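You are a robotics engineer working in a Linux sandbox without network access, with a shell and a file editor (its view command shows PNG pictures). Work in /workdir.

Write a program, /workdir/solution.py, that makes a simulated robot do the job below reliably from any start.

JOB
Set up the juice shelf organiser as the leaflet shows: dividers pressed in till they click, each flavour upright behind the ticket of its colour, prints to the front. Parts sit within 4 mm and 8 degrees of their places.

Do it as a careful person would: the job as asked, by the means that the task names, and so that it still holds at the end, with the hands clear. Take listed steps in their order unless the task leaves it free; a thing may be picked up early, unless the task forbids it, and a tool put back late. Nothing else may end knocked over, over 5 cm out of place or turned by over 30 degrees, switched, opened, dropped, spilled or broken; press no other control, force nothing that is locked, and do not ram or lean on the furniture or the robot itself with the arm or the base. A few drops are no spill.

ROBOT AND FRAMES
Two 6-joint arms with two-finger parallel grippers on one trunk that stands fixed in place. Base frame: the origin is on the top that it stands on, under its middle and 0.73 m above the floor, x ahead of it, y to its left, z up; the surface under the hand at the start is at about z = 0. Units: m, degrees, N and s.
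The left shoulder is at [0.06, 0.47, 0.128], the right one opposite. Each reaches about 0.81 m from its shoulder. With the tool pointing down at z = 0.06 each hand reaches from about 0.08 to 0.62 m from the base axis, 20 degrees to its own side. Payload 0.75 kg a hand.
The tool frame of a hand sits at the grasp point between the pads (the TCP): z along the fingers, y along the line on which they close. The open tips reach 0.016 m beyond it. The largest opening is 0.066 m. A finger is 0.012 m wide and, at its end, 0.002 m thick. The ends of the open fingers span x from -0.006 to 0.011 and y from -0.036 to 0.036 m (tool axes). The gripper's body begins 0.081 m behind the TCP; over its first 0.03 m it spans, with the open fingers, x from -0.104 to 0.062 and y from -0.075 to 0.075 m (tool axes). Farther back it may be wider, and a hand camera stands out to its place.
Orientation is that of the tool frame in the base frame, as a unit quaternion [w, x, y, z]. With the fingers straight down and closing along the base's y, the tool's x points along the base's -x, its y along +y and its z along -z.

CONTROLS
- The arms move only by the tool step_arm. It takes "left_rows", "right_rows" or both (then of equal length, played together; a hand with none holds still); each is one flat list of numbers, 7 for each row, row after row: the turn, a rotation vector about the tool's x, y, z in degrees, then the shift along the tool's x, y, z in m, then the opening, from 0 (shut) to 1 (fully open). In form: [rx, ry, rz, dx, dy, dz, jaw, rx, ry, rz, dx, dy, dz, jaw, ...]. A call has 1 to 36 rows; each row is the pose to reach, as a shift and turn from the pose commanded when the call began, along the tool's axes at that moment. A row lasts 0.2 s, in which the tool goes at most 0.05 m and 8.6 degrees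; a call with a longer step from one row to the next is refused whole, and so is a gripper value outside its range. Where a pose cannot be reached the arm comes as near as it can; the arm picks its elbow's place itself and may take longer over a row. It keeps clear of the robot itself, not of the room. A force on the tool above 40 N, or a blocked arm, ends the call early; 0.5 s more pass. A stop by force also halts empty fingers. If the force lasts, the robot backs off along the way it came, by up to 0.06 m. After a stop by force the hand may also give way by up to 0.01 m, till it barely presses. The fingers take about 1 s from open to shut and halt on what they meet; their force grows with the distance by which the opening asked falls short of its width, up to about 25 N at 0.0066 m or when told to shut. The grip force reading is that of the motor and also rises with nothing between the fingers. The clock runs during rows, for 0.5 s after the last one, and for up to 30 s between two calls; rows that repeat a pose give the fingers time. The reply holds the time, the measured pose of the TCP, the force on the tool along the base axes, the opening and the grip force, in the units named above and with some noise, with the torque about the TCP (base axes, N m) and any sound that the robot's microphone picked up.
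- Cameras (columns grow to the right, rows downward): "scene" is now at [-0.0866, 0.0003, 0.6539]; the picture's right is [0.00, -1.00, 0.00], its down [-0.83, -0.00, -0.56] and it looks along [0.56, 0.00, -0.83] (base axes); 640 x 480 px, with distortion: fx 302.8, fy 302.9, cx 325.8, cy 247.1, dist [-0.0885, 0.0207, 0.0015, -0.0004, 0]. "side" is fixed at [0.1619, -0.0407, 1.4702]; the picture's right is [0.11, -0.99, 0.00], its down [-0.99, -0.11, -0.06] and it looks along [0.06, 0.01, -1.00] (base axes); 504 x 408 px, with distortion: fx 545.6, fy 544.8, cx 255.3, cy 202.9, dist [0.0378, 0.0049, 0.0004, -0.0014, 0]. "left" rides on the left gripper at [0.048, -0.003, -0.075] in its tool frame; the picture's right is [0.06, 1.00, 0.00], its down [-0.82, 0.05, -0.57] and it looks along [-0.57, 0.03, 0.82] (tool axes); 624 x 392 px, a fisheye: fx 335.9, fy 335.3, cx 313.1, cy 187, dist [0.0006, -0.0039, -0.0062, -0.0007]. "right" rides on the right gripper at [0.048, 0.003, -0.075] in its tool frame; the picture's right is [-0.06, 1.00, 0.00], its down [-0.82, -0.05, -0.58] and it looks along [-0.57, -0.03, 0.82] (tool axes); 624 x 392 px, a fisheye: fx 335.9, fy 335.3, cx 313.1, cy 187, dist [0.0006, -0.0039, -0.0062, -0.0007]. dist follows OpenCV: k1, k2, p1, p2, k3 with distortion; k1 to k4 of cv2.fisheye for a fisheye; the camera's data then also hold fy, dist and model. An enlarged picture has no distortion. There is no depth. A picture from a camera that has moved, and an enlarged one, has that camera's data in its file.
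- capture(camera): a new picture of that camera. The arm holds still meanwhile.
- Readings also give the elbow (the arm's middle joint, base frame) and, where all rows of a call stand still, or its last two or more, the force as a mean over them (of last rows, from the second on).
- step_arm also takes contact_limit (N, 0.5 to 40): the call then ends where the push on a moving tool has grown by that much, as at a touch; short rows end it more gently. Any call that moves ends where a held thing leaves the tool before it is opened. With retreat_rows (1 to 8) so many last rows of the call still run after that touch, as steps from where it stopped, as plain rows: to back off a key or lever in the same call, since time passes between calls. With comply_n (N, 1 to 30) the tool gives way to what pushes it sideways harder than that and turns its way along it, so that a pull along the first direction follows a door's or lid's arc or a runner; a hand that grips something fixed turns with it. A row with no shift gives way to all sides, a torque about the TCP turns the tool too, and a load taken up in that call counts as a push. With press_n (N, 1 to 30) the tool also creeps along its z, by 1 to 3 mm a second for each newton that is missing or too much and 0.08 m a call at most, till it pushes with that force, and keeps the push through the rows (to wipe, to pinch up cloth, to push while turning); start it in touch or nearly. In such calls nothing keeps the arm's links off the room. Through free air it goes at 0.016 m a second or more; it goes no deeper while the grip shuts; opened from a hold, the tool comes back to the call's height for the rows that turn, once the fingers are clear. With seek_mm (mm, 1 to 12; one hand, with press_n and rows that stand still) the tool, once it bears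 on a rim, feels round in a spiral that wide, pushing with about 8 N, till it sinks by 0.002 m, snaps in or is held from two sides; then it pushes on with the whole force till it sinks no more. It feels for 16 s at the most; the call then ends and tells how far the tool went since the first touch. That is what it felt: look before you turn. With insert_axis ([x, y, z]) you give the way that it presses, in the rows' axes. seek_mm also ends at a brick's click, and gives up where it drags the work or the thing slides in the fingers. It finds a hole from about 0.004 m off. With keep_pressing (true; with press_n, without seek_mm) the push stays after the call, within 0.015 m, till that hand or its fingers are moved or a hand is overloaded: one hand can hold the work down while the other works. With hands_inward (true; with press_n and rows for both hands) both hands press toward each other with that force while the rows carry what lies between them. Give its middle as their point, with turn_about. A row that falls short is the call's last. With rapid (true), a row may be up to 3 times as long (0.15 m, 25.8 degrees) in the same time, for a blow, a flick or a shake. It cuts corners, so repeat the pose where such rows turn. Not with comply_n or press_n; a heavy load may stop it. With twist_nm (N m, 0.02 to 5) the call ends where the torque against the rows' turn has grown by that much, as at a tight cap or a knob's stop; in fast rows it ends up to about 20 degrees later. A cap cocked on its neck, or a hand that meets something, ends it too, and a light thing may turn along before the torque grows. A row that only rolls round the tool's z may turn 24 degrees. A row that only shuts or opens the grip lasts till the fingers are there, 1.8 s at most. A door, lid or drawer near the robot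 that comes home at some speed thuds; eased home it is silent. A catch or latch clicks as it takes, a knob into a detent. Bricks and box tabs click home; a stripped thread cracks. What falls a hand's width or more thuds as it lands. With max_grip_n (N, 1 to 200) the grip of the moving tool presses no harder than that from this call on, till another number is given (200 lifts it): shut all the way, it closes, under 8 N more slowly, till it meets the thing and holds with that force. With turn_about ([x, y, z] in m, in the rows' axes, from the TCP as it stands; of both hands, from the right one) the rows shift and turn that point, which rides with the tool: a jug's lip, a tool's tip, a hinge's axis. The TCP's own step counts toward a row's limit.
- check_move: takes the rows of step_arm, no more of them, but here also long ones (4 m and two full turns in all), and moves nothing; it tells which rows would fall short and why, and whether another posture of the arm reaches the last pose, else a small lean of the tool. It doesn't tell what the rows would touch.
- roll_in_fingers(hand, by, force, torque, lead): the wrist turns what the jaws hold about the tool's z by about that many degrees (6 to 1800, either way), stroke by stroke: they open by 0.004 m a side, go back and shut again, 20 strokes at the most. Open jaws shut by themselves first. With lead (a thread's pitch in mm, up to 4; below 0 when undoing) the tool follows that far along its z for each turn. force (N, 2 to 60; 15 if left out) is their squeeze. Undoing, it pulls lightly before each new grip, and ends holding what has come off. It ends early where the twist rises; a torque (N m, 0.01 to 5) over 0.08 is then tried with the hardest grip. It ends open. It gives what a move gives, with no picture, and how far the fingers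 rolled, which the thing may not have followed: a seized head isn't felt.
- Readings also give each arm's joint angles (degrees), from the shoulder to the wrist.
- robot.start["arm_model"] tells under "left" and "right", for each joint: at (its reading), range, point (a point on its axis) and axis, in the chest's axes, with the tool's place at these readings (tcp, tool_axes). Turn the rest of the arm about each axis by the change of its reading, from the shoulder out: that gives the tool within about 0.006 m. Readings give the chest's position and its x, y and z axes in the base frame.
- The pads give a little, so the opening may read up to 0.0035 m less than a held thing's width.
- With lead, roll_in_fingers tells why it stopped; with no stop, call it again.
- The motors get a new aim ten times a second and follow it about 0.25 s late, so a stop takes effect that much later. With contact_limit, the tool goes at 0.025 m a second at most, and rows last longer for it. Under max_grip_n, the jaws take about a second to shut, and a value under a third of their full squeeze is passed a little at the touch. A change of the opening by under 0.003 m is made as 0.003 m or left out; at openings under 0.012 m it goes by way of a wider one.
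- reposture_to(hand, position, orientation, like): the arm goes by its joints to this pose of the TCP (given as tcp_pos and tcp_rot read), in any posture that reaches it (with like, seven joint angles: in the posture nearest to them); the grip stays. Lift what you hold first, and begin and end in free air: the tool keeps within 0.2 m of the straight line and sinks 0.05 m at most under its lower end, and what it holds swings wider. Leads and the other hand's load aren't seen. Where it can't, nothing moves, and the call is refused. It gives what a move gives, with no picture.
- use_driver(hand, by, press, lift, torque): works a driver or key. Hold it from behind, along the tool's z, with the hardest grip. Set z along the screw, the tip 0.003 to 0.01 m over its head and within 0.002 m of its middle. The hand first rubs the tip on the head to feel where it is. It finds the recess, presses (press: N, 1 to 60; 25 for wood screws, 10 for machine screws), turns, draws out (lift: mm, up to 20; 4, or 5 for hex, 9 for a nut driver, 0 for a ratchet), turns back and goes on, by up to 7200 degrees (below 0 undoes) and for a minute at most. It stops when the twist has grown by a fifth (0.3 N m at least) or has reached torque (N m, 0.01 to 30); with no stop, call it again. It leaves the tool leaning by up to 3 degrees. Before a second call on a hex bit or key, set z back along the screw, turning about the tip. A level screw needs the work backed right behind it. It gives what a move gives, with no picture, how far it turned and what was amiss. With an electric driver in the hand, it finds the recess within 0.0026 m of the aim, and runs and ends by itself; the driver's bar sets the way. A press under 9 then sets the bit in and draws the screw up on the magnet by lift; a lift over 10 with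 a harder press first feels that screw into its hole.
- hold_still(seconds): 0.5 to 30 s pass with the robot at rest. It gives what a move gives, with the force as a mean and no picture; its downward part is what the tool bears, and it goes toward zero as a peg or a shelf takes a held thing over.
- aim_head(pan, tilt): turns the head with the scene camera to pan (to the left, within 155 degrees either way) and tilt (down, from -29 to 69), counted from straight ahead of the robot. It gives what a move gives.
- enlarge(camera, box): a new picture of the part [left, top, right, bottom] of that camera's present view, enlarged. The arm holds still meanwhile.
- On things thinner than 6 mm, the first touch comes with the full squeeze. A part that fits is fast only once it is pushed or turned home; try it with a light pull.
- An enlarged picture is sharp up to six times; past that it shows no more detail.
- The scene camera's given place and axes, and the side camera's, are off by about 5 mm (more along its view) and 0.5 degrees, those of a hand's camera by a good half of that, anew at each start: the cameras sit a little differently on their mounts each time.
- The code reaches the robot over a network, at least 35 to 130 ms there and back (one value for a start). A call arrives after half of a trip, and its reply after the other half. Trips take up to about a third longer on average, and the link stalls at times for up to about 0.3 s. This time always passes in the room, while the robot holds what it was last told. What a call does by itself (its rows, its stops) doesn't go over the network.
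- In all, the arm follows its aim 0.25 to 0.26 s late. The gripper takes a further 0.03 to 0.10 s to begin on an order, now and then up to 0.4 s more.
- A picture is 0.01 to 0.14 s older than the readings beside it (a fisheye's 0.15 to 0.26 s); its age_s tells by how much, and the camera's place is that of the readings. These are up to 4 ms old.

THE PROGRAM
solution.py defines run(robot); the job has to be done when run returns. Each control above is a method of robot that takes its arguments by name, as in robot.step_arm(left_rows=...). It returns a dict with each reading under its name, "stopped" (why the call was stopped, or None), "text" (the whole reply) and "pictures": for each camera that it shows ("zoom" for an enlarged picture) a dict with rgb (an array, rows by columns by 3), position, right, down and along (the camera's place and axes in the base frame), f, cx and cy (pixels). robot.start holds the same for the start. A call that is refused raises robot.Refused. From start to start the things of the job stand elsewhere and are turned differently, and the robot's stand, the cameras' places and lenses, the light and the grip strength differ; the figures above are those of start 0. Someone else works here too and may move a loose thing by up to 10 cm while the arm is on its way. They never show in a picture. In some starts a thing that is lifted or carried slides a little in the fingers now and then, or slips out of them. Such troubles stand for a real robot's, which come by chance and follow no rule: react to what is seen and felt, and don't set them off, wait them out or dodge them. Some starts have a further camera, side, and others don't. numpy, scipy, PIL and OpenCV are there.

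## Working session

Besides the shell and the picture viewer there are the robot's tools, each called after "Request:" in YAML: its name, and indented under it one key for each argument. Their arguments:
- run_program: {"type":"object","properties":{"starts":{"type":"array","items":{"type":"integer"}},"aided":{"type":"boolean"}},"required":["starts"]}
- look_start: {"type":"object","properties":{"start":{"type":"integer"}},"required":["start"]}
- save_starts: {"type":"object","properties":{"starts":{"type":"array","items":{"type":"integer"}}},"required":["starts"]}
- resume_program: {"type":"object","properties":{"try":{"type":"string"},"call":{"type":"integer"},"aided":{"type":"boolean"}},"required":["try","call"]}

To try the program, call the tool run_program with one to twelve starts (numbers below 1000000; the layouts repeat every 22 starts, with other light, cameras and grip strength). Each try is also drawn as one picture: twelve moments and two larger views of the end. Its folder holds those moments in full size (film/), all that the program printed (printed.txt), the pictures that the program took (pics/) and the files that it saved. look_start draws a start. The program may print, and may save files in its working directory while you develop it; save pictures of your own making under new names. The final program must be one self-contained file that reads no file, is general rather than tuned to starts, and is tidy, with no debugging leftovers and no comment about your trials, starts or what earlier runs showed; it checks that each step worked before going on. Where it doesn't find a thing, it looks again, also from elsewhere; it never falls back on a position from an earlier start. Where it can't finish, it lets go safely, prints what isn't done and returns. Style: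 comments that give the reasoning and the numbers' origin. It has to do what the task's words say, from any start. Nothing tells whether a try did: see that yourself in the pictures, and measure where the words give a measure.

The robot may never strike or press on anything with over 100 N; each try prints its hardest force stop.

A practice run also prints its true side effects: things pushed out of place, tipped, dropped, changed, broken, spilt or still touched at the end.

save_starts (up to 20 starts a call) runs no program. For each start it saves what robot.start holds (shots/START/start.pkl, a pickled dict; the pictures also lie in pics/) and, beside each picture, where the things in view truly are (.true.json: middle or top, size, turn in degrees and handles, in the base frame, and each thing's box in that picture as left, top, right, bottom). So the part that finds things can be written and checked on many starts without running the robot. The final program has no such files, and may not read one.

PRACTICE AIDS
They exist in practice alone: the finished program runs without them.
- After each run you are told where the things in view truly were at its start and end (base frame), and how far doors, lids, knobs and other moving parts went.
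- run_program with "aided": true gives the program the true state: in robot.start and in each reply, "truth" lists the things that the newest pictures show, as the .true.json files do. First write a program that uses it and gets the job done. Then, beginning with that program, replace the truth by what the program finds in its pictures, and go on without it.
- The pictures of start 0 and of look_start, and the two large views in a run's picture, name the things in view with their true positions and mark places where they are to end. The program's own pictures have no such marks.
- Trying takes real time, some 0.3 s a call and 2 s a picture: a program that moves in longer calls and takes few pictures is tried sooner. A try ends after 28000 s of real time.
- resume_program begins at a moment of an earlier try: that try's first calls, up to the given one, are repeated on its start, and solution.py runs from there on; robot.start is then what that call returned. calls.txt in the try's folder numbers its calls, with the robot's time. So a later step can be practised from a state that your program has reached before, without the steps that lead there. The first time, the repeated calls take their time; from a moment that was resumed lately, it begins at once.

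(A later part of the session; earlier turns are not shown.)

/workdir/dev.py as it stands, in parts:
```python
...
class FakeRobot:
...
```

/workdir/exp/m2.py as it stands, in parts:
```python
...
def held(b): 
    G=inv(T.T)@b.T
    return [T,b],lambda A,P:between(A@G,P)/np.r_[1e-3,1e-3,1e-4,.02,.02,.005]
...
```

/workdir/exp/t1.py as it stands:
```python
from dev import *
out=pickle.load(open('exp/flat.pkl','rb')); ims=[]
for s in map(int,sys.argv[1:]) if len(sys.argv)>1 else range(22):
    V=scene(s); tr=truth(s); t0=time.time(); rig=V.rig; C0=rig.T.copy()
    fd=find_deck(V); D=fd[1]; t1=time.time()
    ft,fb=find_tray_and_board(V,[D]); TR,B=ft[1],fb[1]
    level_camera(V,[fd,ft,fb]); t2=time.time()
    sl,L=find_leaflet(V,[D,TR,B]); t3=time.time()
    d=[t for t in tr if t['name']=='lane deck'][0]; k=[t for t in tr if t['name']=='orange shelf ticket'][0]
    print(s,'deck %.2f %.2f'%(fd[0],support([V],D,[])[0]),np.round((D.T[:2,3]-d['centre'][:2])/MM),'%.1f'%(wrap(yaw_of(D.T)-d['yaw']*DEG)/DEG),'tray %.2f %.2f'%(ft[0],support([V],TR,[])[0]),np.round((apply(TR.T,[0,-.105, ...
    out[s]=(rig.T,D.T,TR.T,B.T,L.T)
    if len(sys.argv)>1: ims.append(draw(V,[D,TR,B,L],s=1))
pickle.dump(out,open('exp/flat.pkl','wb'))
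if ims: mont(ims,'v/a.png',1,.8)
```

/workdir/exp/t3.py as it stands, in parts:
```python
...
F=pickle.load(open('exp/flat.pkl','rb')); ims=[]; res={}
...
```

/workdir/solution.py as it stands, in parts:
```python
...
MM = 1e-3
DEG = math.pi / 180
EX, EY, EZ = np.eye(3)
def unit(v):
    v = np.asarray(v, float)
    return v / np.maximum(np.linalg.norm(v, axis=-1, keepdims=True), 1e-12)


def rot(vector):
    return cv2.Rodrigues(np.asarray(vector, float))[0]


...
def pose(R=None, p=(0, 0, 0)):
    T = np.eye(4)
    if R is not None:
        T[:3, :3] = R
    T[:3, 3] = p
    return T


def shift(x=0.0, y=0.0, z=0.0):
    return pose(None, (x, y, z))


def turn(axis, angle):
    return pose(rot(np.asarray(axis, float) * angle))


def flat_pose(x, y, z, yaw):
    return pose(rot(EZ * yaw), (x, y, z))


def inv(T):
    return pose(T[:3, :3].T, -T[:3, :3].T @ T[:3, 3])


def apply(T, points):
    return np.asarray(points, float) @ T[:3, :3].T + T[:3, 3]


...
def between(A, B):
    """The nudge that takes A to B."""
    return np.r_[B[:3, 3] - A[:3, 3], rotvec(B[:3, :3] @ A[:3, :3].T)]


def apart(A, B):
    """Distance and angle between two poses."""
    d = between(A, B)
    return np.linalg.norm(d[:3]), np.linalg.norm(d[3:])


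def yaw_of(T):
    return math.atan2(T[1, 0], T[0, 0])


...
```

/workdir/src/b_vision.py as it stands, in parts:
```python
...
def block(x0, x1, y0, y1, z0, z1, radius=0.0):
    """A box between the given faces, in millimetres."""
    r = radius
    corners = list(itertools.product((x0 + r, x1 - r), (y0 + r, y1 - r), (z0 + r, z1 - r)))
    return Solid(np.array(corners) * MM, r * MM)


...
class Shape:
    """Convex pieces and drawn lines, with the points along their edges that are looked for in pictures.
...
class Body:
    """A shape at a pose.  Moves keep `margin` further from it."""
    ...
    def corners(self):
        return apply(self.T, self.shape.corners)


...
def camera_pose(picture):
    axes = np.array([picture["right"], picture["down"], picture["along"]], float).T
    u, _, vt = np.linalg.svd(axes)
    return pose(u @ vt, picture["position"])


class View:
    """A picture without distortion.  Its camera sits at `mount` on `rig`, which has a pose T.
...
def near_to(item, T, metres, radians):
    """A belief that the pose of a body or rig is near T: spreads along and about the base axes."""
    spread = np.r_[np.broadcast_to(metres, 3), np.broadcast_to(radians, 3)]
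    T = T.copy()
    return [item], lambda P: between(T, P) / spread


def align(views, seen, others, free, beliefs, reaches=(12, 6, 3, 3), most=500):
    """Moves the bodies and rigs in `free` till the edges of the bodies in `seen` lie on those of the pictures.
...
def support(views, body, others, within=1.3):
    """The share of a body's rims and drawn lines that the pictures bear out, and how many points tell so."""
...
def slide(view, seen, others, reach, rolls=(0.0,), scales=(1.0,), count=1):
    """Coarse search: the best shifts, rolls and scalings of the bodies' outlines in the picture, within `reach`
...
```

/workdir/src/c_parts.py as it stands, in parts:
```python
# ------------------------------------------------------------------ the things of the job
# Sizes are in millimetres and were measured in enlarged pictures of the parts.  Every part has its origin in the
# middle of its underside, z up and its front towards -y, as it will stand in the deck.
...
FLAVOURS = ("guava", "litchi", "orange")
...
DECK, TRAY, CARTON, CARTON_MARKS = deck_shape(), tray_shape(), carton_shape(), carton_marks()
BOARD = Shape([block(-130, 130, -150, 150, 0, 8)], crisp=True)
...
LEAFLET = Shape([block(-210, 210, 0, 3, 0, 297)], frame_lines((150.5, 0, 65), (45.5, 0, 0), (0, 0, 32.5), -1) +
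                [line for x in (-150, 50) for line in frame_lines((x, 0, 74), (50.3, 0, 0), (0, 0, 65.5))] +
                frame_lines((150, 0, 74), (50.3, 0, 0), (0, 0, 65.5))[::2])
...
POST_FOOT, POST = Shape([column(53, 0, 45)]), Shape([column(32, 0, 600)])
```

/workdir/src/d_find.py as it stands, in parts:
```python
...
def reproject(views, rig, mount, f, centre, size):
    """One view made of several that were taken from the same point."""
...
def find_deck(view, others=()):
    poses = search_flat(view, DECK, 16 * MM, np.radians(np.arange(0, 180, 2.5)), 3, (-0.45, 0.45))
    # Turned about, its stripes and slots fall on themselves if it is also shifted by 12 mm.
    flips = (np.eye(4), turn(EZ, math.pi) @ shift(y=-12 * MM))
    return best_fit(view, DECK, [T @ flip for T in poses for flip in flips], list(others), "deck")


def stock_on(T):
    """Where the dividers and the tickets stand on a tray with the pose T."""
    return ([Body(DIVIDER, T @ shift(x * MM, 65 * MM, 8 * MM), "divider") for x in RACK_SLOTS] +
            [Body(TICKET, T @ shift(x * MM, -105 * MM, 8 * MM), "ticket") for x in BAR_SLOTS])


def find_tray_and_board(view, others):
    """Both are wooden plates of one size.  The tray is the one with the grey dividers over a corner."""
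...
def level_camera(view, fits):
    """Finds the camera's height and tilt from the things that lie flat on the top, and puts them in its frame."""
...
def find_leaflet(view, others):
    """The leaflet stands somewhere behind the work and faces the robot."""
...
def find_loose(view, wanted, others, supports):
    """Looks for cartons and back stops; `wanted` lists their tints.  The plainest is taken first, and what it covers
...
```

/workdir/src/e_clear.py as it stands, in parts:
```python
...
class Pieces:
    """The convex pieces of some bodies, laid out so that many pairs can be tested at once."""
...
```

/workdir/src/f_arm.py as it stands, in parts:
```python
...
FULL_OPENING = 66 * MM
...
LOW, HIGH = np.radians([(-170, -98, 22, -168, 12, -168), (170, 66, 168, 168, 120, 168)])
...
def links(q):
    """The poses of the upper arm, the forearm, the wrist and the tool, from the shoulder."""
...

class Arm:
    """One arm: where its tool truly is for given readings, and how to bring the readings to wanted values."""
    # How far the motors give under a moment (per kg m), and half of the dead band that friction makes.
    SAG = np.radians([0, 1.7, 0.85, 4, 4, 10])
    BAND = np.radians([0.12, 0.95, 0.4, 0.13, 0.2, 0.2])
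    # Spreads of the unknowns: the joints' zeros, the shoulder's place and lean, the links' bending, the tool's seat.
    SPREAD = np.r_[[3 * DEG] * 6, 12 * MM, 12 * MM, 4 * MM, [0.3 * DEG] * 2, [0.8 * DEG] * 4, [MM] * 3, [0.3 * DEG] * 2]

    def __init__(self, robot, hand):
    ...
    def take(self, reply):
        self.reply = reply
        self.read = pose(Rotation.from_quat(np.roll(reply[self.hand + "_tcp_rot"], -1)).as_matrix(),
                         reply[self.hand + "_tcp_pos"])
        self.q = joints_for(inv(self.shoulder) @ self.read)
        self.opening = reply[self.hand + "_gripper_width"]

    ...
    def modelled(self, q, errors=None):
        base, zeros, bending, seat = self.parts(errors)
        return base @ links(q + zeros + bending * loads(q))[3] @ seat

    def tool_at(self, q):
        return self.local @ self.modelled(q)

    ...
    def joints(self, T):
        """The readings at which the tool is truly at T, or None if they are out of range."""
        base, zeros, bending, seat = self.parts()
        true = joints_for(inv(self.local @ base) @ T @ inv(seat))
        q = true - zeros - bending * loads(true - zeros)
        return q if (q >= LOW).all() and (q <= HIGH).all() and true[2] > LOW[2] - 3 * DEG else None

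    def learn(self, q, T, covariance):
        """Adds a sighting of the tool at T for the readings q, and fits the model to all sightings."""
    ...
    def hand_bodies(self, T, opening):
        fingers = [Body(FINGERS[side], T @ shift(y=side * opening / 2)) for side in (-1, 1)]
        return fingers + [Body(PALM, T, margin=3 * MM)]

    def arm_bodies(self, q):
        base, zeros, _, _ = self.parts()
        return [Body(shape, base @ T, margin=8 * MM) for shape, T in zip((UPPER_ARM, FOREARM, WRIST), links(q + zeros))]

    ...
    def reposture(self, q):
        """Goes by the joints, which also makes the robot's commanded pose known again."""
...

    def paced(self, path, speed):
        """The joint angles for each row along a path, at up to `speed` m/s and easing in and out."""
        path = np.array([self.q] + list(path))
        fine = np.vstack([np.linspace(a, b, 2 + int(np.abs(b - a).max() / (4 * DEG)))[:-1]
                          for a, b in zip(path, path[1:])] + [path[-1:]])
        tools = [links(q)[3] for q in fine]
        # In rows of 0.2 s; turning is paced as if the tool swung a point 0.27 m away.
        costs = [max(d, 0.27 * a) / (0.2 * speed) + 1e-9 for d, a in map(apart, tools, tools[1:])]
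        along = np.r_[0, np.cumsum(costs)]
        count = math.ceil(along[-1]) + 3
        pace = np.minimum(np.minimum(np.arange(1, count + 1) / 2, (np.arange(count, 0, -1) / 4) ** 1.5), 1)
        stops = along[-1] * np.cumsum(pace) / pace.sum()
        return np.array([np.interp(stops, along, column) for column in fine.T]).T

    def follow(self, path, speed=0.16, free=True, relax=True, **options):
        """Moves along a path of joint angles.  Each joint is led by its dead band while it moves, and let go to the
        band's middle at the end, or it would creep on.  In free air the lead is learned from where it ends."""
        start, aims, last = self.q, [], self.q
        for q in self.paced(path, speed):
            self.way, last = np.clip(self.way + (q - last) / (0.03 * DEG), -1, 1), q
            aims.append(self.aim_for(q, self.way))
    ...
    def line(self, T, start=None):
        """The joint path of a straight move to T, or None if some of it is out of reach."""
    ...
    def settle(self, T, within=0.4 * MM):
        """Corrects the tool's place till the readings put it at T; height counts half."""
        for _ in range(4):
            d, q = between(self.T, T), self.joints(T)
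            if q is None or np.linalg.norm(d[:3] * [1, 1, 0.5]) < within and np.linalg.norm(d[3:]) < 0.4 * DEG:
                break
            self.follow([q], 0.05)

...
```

```bash
cd /workdir
python3 - <<'E'
s=open('/workdir/src/f_arm.py').read()
s=s.replace('''    def paced(self, path, speed):
        """The joint angles for each row along a path, at up to `speed` m/s and easing in and out."""
        path = np.array([self.q] + list(path))
        fine = np.vstack([np.linspace(a, b, 2 + int(np.abs(b - a).max() / (4 * DEG)))[:-1]
                          for a, b in zip(path, path[1:])] + [path[-1:]])
        tools = [links(q)[3] for q in fine]
        # In rows of 0.2 s; turning is paced as if the tool swung a point 0.27 m away.
        costs = [max(d, 0.27 * a) / (0.2 * speed) + 1e-9 for d, a in map(apart, tools, tools[1:])]
        along = np.r_[0, np.cumsum(costs)]
        count = math.ceil(along[-1]) + 3
        pace = np.minimum(np.minimum(np.arange(1, count + 1) / 2, (np.arange(count, 0, -1) / 4) ** 1.5), 1)
        stops = along[-1] * np.cumsum(pace) / pace.sum()
        return np.array([np.interp(stops, along, column) for column in fine.T]).T

    def follow(self, path, speed=0.16, free=True, relax=True, **options):
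        """Moves along a path of joint angles.  Each joint is led by its dead band while it moves, and let go to the
        band's middle at the end, or it would creep on.  In free air the lead is learned from where it ends."""
        start, aims, last = self.q, [], self.q
        for q in self.paced(path, speed):
''','''    def follow(self, *legs, speed=0.18, free=True, relax=True, **options):
        """Moves along paths of joint angles.  Each joint is led by its dead band while it moves, and let go to the
        band's middle at the end, or it would creep on.  In free air the lead is learned from where it ends."""
        start, aims, last = self.q, [], self.q
        for q in [q for leg, first in zip(legs, [start] + [leg[-1] for leg in legs]) for q in paced([first, *leg], speed)]:
''')
s=s.replace('''class Arm:''','''def filled_in(path, step):
    return np.vstack([np.linspace(a, b, 2 + int(np.abs(b - a).max() / step))[:-1] for a, b in zip(path, path[1:])] +
                     [path[-1]])


def paced(path, speed):
    """The joint angles for each row along a path, at up to `speed` m/s and easing in and out."""
    fine = filled_in(path, 4 * DEG)
    tools = [links(q)[3] for q in fine]
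    # In rows of 0.2 s; turning is paced as if the tool swung a point 0.27 m away.
    along = np.r_[0, np.cumsum([max(d, 0.27 * a) / (0.2 * speed) + 1e-9 for d, a in map(apart, tools, tools[1:])])]
    count = math.ceil(along[-1]) + 3
    pace = np.minimum(np.minimum(np.arange(1, count + 1) / 2, (np.arange(count, 0, -1) / 4) ** 1.5), 1)
    stops = along[-1] * np.cumsum(pace) / pace.sum()
    return np.array([np.interp(stops, along, column) for column in fine.T]).T


class Arm:''')
s=s.replace("self.follow([q], 0.05)","self.follow([q], speed=0.05)")
s+='''
    # -- its camera

    def picture(self, point=None, radius=0.0):
        """An enlarged picture around a point, or of the widest square.  Its rig is the tool, as the model has it."""
        height, width = self.fisheye["rgb"].shape[:2]
        middle, half = np.array([width, height]) / 2, height / 2
        if point is not None:
            c = apply(inv(self.T @ self.camera_error @ self.fisheye_mount), point)
            # In a fisheye, the distance from the middle of the picture is the angle from its axis.
            middle = (unit(c[:2]) * math.atan2(math.hypot(*c[:2]), c[2]) * self.fisheye["f"] +
                      [self.fisheye["cx"], self.fisheye["cy"]])
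            half = np.clip(math.atan2(radius, np.linalg.norm(c)) * self.fisheye["f"], 60, half)
        reply = self.robot.enlarge(camera=self.hand, box=box_around(middle, half, half, width, height))
        self.take(reply)
        zoom = reply["pictures"]["zoom"]
        mount = self.camera_error @ inv(self.read) @ camera_pose(zoom)
        return View(zoom["rgb"], zoom["f"], (zoom["cx"], zoom["cy"]), Rig(self.modelled(self.q)), mount)


def box_around(middle, half_width, half_height, width, height):
    u, v = np.clip(middle, (half_width, half_height), (width - half_width, height - half_height))
    return [round(float(x)) for x in (u - half_width, v - half_height, u + half_width, v + half_height)]
'''
open('/workdir/src/f_arm.py','w').write(s)
E
cat > src/g_route.py <<'E'
# ------------------------------------------------------------------ ways through free air

TALLEST = 0.14  # a carton on the deck, with a little to spare


class Space:
    """What one arm has to keep clear of."""

    def __init__(self, arm, bodies):
        self.arm, self.things = arm, Pieces(bodies)
        self.pedestal = Pieces(arm.bodies()[:1])

    def hand_gap(self, T, opening, load=None):
        """The least gap of the hand, and of a load (a body in the tool's frame), from the things and the top."""
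        bodies = self.arm.hand_bodies(T, opening) + ([load.at(T @ load.T)] if load else [])
        pieces = Pieces(bodies)
        return min(pieces.low[:, 2].min(), *(pieces.gaps(other, 0.03)[2].min(initial=0.03)
                                             for other in (self.things, self.pedestal)))

    def arm_gap(self, q):
        upper, fore, wrist = self.arm.arm_bodies(q)
        return min(self.things.gap([upper, fore, wrist]), self.pedestal.gap([wrist]), wrist.corners[:, 2].min())

    def gap(self, q, opening, load=None):
        T = self.arm.tool_at(q)
        upper, fore, _ = self.arm.arm_bodies(q)
        hand = self.arm.hand_bodies(T, opening) + ([load.at(T @ load.T)] if load else [])
        return min(self.hand_gap(T, opening, load), self.arm_gap(q), Pieces([upper, fore]).gap(hand) + 8 * MM)

    def passes(self, path, opening, load, margin, ends):
        """Whether a path keeps the margin.  Near an end (place, gap) that has less, it only has to draw away."""
        fine = filled_in(path, 1.5 * DEG)
        since, last = 1.0, self.arm.tool_at(fine[0])
        for q in fine:
            T = self.arm.tool_at(q)
            distance, angle = apart(last, T)
            since, last = since - distance - 0.15 * angle, T
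            if since < 0 or q is fine[0]:
                gap = self.gap(q, opening, load)
                needed = min([margin] + [g + 0.12 * np.linalg.norm(T[:3, 3] - p) - MM for p, g in ends])
                if gap < needed:
                    return False
                since = max(4 * MM, gap - 0.5 * needed)
        return True

    def raised(self, q, height, opening, load):
        """A straight way up till all of the hand and its load is above `height`; drawn in, if the reach needs it."""
        T = self.arm.tool_at(q)
        bodies = self.arm.hand_bodies(T, opening) + ([load.at(T @ load.T)] if load else [])
        rise = height - Pieces(bodies).low[:, 2].min()
        if rise < 3 * MM:
            return [q]
        inward = unit((self.arm.shoulder[:3, 3] - T[:3, 3]) * [1, 1, 0])
        for drawn in (0, 0.02, 0.04, 0.07, 0.1, 0.14, -0.05):
            path = self.arm.line(shift(*rise * EZ + drawn * inward) @ T, T)
            if path:
                return [q] + path
        return None

    def route(self, start, goal, opening, load=None, margin=15 * MM):
        """Legs of a clear path between two postures, or None: straight, over the things, or by way of a third place."""
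        ends = [(self.arm.tool_at(q)[:3, 3], self.gap(q, opening, load)) for q in (start, goal)]

        def clear(*path):
            return self.passes(path, opening, load, margin, ends)

        far = np.linalg.norm(ends[0][0] - ends[1][0]) > 0.08
        if not far and clear(start, goal):
            return [[goal]]
        # Things may have been moved, but none is taller than a carton, so a long way is safest above that height.
        ways = []
        for height in (TALLEST + 0.015, TALLEST + 0.04, TALLEST + 0.08, 0.11, 0.085, 0.0):
            up, down = (self.raised(q, height, opening, load) for q in (start, goal))
            if up and down and clear(*up, up[-1]) and clear(*down, down[-1]):
                ways.append((up, down))
                if clear(up[-1], down[-1]):
                    return [leg for leg in (up[1:], down[-1:], down[-2::-1]) if len(leg)]
        random = np.random.default_rng(0)
        for (up, down), _ in itertools.product(ways[:2], range(25)):
            via = up[-1] + (down[-1] - up[-1]) * random.uniform(0, 1, 6)
            via = np.clip(via + random.normal(0, 1, 6) * [0.15, 0.1, 0.15, 0.1, 0.2, 0.3] - [0, 0.15, 0, 0, 0, 0], LOW, HIGH)
            if self.gap(via, opening, load) > margin and clear(up[-1], via, down[-1]):
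                return [leg for leg in (up[1:], [via], down[-1:], down[-2::-1]) if len(leg)]
        return None
E
cat > src/h_world.py <<'E'
# ------------------------------------------------------------------ what is known of the table


class Trouble(Exception):
    """A step didn't work out; the table has to be looked at again."""


def pointing_down(x, y, z, yaw=0.0):
    return flat_pose(x, y, z, yaw) @ turn(EY, math.pi)


class Head:
    """The scene camera.  It is aimed once, so that its pose can be learned."""

    def __init__(self, robot):
        self.robot = robot
        robot.aim_head(pan=0, tilt=58)  # from the top's near edge to the leaflet's head
        self.wide = robot.capture(camera="scene")["pictures"]["scene"]
        self.nominal = camera_pose(self.wide)
        self.rig = Rig(self.nominal)

    def enlarged(self, box):
        zoom = self.robot.enlarge(camera="scene", box=box)["pictures"]["zoom"]
        return View(zoom["rgb"], zoom["f"], (zoom["cx"], zoom["cy"]), self.rig, inv(self.nominal) @ camera_pose(zoom))

    def picture(self, point, radius):
        c = apply(inv(self.rig.T), point)
        xy, (k1, k2) = c[:2] / c[2], self.wide["dist"][:2]
        uv = xy * (1 + k1 * (xy @ xy) + k2 * (xy @ xy) ** 2) * self.wide["f"] + [self.wide["cx"], self.wide["cy"]]
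        half = min(200, max(40, radius / c[2] * self.wide["f"]))
        return self.enlarged(box_around(uv, 4 * half / 3, half, *self.wide["rgb"].shape[1::-1]))

    def whole_table(self):
        """Twelve enlarged pictures as one; those in the middle come first and set the brightness."""
        cells = sorted(itertools.product(range(4), range(3)), key=lambda c: abs(c[0] - 1.5) + 0.6 * abs(c[1] - 1))
        tiles = [self.enlarged([34 + 144 * i, 70 + 108 * j, 184 + 144 * i, 182 + 108 * j]) for i, j in cells]
        return reproject(tiles, self.rig, np.eye(4), 1100, (1100, 660), (2200, 1210))


class World:
    def __init__(self, robot):
        self.robot, self.arms = robot, [Arm(robot, "left"), Arm(robot, "right")]
        self.head = None
        self.deck = self.tray = self.board = self.leaflet = None
        self.things = []
        self.fixed = [Body(POST_FOOT, np.eye(4), margin=5 * MM), Body(POST, np.eye(4), margin=10 * MM)]

    @property
    def flats(self):
        return [body for body in (self.deck, self.tray, self.board) if body]

    def bodies(self, *without):
        return [b for b in self.flats + [self.leaflet] + self.things if b and all(b is not w for w in without)]

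    def robot_bodies(self):
        return [body for arm in self.arms for body in arm.bodies()] + self.fixed[:1]

    def space(self, arm, *without):
        other = self.arms[arm is self.arms[0]]
        return Space(arm, self.bodies(arm.held, *without) + self.fixed + other.bodies())

    # -- moving about

    def travel(self, arm, T, margin=15 * MM):
        load = arm.held and arm.held.at(arm.grip)
        goal = arm.joints(T)
        legs = goal is not None and self.space(arm).route(arm.q, goal, max(arm.opening, arm.jaw * FULL_OPENING), load, margin)
        if not legs:
            raise Trouble(f"no clear way for the {arm.hand} hand")
        arm.follow(*legs)

    @staticmethod
    def parking(arm):
        """Out to the side, where the arm hides nothing of the table from the head."""
        return pointing_down(0.27, 0.48 * arm.side, 0.28)

    def park(self, arm):
        if apart(arm.T, self.parking(arm))[0] > 0.03:
            self.travel(arm, self.parking(arm))
        if not arm.in_step:
            arm.reposture(arm.q)

    # -- looking

    def first_survey(self):
        for arm in self.arms:
            arm.reposture(arm.joints(self.parking(arm)))
        self.head = Head(self.robot)
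        view = self.head.whole_table()
        view.blockers = self.robot_bodies()
        deck = find_deck(view)
        tray, board = find_tray_and_board(view, [deck[1]])
        level_camera(view, [fit for fit in (deck, tray, board) if fit and fit[0] > 0.55])
        self.deck, self.tray, self.board = deck[1], Body(TRAY, tray[1].T, "tray"), board and board[1]
        self.leaflet = find_leaflet(view, self.flats)[1]
        self.leaflet.margin = 3 * MM
        self.fixed.append(Body(WALL, flat_pose(*self.leaflet.T[:2, 3], 0, yaw_of(self.leaflet.T)), margin=0.01))
        self.things = stock_on(self.tray.T)
        self.things += find_loose(view, FLAVOURS * 2, self.bodies(), self.flats)
        self.things += find_loose(view, ["stop"] * 3, self.bodies(), self.bodies())
        return view

    def viewpoints(self, arm, target, count):
        """Postures, as unlike as can be, from which the hand's camera sees a point from above the cartons."""
        space, found = self.space(arm), []
        sight = unit([-0.42, 0, 1])  # a line of sight that passes between the open fingertips
        outward = unit((target - arm.shoulder[:3, 3]) * [1, 1, 0])
        for distance in (0.29, 0.34, 0.4):
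            for yaw, lean, aside in itertools.product(range(0, 360, 30), (-20, 0, 20, 35), (-20, 0, 20)):
                R = rot(np.cross(outward, EZ) * lean * DEG + outward * aside * DEG) @ pointing_down(0, 0, 0, yaw * DEG)[:3, :3]
                T = pose(R, target - R @ (distance * sight + arm.fisheye_mount[:3, 3]))
                q = arm.joints(T)
                if q is not None and T[2, 3] > TALLEST + 0.06 and (R @ sight)[2] < -0.7 and space.gap(q, FULL_OPENING) > 0.029:
                    found.append(q)
            if len(found) > 8 * count:
                break
        found = np.reshape(found, (-1, 6))
        chosen = [found[np.abs(found[:, 3:] - [0, 1.5, 0]).sum(1).argmin()]] if len(found) else []
        while len(chosen) < min(count, len(found)):
            gaps = np.linalg.norm((found[:, None] - chosen) * [1, 1, 1, 1, 1, 0.3], axis=2).min(1)
            chosen.append(found[gaps.argmax()])
        return sorted(chosen, key=lambda q: q[5] * np.sign(np.mean(chosen, axis=0)[5] - arm.q[5] + 1e-6))

    def sight_camera(self, arm, view, anchor):
        """Finds the tool's pose from one of its pictures of a flat thing, for the arm's model."""
        guess, known = view.rig.T, len(arm.sightings)
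        seen = [b for b in self.bodies(self.leaflet) if b is anchor or known == 0]
        reach, rolls = (170, np.arange(-8, 9, 2)) if known == 0 else (60, np.arange(-4, 5, 2))
        best = (0.0, None, None)
        for camera in slide(view, seen, self.bodies(), reach, np.radians(rolls), (0.92, 0.96, 1, 1.04, 1.08), 3):
            view.rig.T = camera @ inv(view.mount)
            beliefs = [near_to(view.rig, guess, 0.02, 4 * DEG)]
            align([view], seen, self.bodies(), [view.rig], beliefs, (16, 10, 6), most=300)
            covariance = align([view], [anchor], self.bodies(), [view.rig], beliefs, (4, 3, 3))
            share, count = support([view], anchor, self.bodies())
            best = max(best, (share * (count > 100), view.rig.T, covariance), key=lambda b: b[0])
        share, T, covariance = best
        if share > 0.6:
            if anchor is not self.deck:
                # Only the height and the tilt count in full: the head can't place it exactly beside the deck.
                lever = np.cross(EZ, T[:3, 3] - anchor.T[:3, 3])
                loose = np.array([np.r_[4 * MM * EX, 0, 0, 0], np.r_[4 * MM * EY, 0, 0, 0], np.r_[lever, EZ] * 0.5 * DEG])
                covariance = covariance + loose.T @ loose
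            return T, covariance
        return None

    def seat_camera(self, arm, views):
        """Finds how the camera sits on the hand, from the open fingers.  They alone stay sharp in the mean picture."""
        here = shift(z=1)  # any place off the top will do
        mean = np.mean([view.rgb for view in views], axis=0).astype(np.uint8)
        view = View(mean, views[0].f, views[0].centre, Rig(here), inv(arm.camera_error) @ views[0].mount)
        fingers = arm.hand_bodies(here, arm.opening)[:2]
        found = []
        for camera in slide(view, fingers, fingers, 60, (-0.01, 0, 0.01), np.arange(0.88, 1.16, 0.02), 3):
            view.rig.T = camera @ inv(view.mount)
            align([view], fingers, fingers, [view.rig], [near_to(view.rig, here, 6 * MM, 0.4 * DEG)], (12, 6, 3, 3, 3))
            found.append((sum(support([view], finger, fingers)[0] for finger in fingers), view.rig.T))
        share, T = max(found, key=lambda f: f[0])
        arm.camera_error = inv(here) @ T
        return share / 2

    def calibrate(self, arm):
        """The readings are some degrees off.  Pictures of the deck and of the nearer plate tell by how much."""
        arm.fingers(FULL_OPENING)
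        plate = min(self.flats[1:], key=lambda body: np.linalg.norm(body.middle - arm.shoulder[:3, 3]))
        shots = []
        for anchor, count in ((self.deck, 4), (plate, 2)):
            for q in self.viewpoints(arm, anchor.middle, count):
                self.travel(arm, arm.tool_at(q), 0.028)
                shots.append((arm.picture(), arm.q, anchor))
        share = self.seat_camera(arm, [view for view, _, _ in shots])
        for view, q, anchor in shots:
            view.rig.T, view.mount = arm.modelled(q), arm.camera_error @ view.mount
            view.blockers = arm.hand_bodies(view.rig.T, arm.opening)[:2]
            sighting = self.sight_camera(arm, view, anchor)
            if sighting:
                arm.learn(q, *sighting)
        return share, shots
E
cat >> src/c_parts.py <<'E'
WALL = Shape([block(-1000, 1000, 185, 300, 0, 900)])  # from the leaflet's foot
E
cat > exp/e6.py <<'E'
import pickle, time
np.set_printoptions(precision=2,suppress=True,linewidth=170)
def run(robot):
    cv2.setNumThreads(1); t0=time.time()
    W=World(robot); view=W.first_survey(); cv2.imwrite('mosaic.jpg',view.rgb[:,:,::-1]); del view
    print('survey',round(time.time()-t0),len(W.things)); log={}
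    for arm in W.arms:
        share,shots=W.calibrate(arm)
        r=np.array([between(T,arm.modelled(q))/np.array([MM]*3+[DEG]*3) for q,T,_ in arm.sightings])
        print(arm.hand,'%.2f'%share,len(arm.sightings),'/',len(shots),'res',np.abs(r[:4]).max(0),'cam',arm.camera_error[:3,3]/MM,'t',round(time.time()-t0),arm.reply['time'])
        print('  zero',arm.errors[:6]/DEG,arm.errors[6:9]/MM,'band',arm.lead[:,1]/DEG)
        log[arm.hand]=([(v.rgb,v.f,v.centre,v.mount,q,a.name) for v,q,a in shots],arm.errors,arm.camera_error,arm.sightings)
        W.park(arm)
    pickle.dump((log,[(b.name,b.T) for b in W.bodies()],W.head.rig.T),open('log.pkl','wb'))
E
cat src/*.py exp/e6.py > solution.py; ./py -c "
from dev import *
W=World(FakeRobot()); F=pickle.load(open('exp/flat.pkl','rb'))[5]
W.deck,W.tray,W.board,W.leaflet=(Body(sh,T) for sh,T in zip((DECK,TRAY,BOARD,LEAFLET),F[1:]))
for a in W.arms: a.q=a.joints(W.parking(a))
for a in W.arms:
    t=time.time(); Q=W.viewpoints(a,W.deck.middle,4); print(np.round(np.array(Q)/DEG),time.time()-t)
    q0=a.q
    for q in Q:
        t=time.time(); r=W.space(a).route(q0,q,.066,None,.028); print(r and [len(l) for l in r],time.time()-t); q0=q
"
```

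```text
[[ -72.   29.   55.   29.   67.  134.]
 [ -58.    8.   79.   -0.   73.    2.]
 [ -49.   19.   73.  -28.   59. -101.]
 [ -66.   24.   50.    4.   72. -156.]] 0.14786958694458008
[1] 0.03238821029663086
[1] 0.025811433792114258
[1] 0.021128177642822266
[1] 0.014366865158081055
[[  55.   11.   73.   -3.   76.  145.]
 [  40.  -22.  110.    2.   72.  -20.]
 [  68.   -1.   98.  -35.   61. -130.]
 [  44.   15.   66.    1.   79. -166.]] 0.2223343849182129
[1] 0.029245376586914062
[1] 0.030941009521484375
[1] 0.022394180297851562
[1] 0.011293411254882812
```

```bash
cd /workdir && wc -l src/*.py exp/*.py && ls runs | tail -30
```

```text
    88 src/a_math.py
   395 src/b_vision.py
   114 src/c_parts.py
   470 src/d_find.py
    51 src/e_clear.py
   248 src/f_arm.py
    84 src/g_route.py
   178 src/h_world.py
    72 exp/arm0.py
   403 exp/d_find_sil.py
    39 exp/e1.py
    57 exp/e2.py
    20 exp/e3.py
    15 exp/e4.py
    18 exp/e5.py
    14 exp/e6.py
    10 exp/f1.py
    25 exp/f2.py
    19 exp/f3.py
    32 exp/k1.py
    34 exp/k2.py
    21 exp/k3.py
    11 exp/k4.py
    15 exp/lay.py
    21 exp/m1.py
    13 exp/m10.py
    52 exp/m2.py
    15 exp/m3.py
     7 exp/m4.py
     8 exp/m5.py
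    44 exp/m6.py
    17 exp/m7.py
    16 exp/m8.py
     6 exp/m9.py
    14 exp/t1.py
    14 exp/t2.py
    23 exp/t3.py
    18 exp/t4.py
    14 exp/t5.py
     7 exp/v1.py
     7 exp/v2.py
    10 exp/v3.py
     7 exp/v4.py
     8 exp/v5.py
    11 exp/v6.py
  2765 total
004_start13
005_start0
005_start20
006_start20
007_start20
008_start0
008_start1
008_start10
008_start2
008_start3
008_start4
008_start5
008_start6
008_start7
008_start8
008_start9
009_start11
009_start12
009_start13
009_start14
009_start15
009_start16
009_start17
009_start18
009_start19
009_start20
009_start21
009_start8
010_start20
010_start3
```

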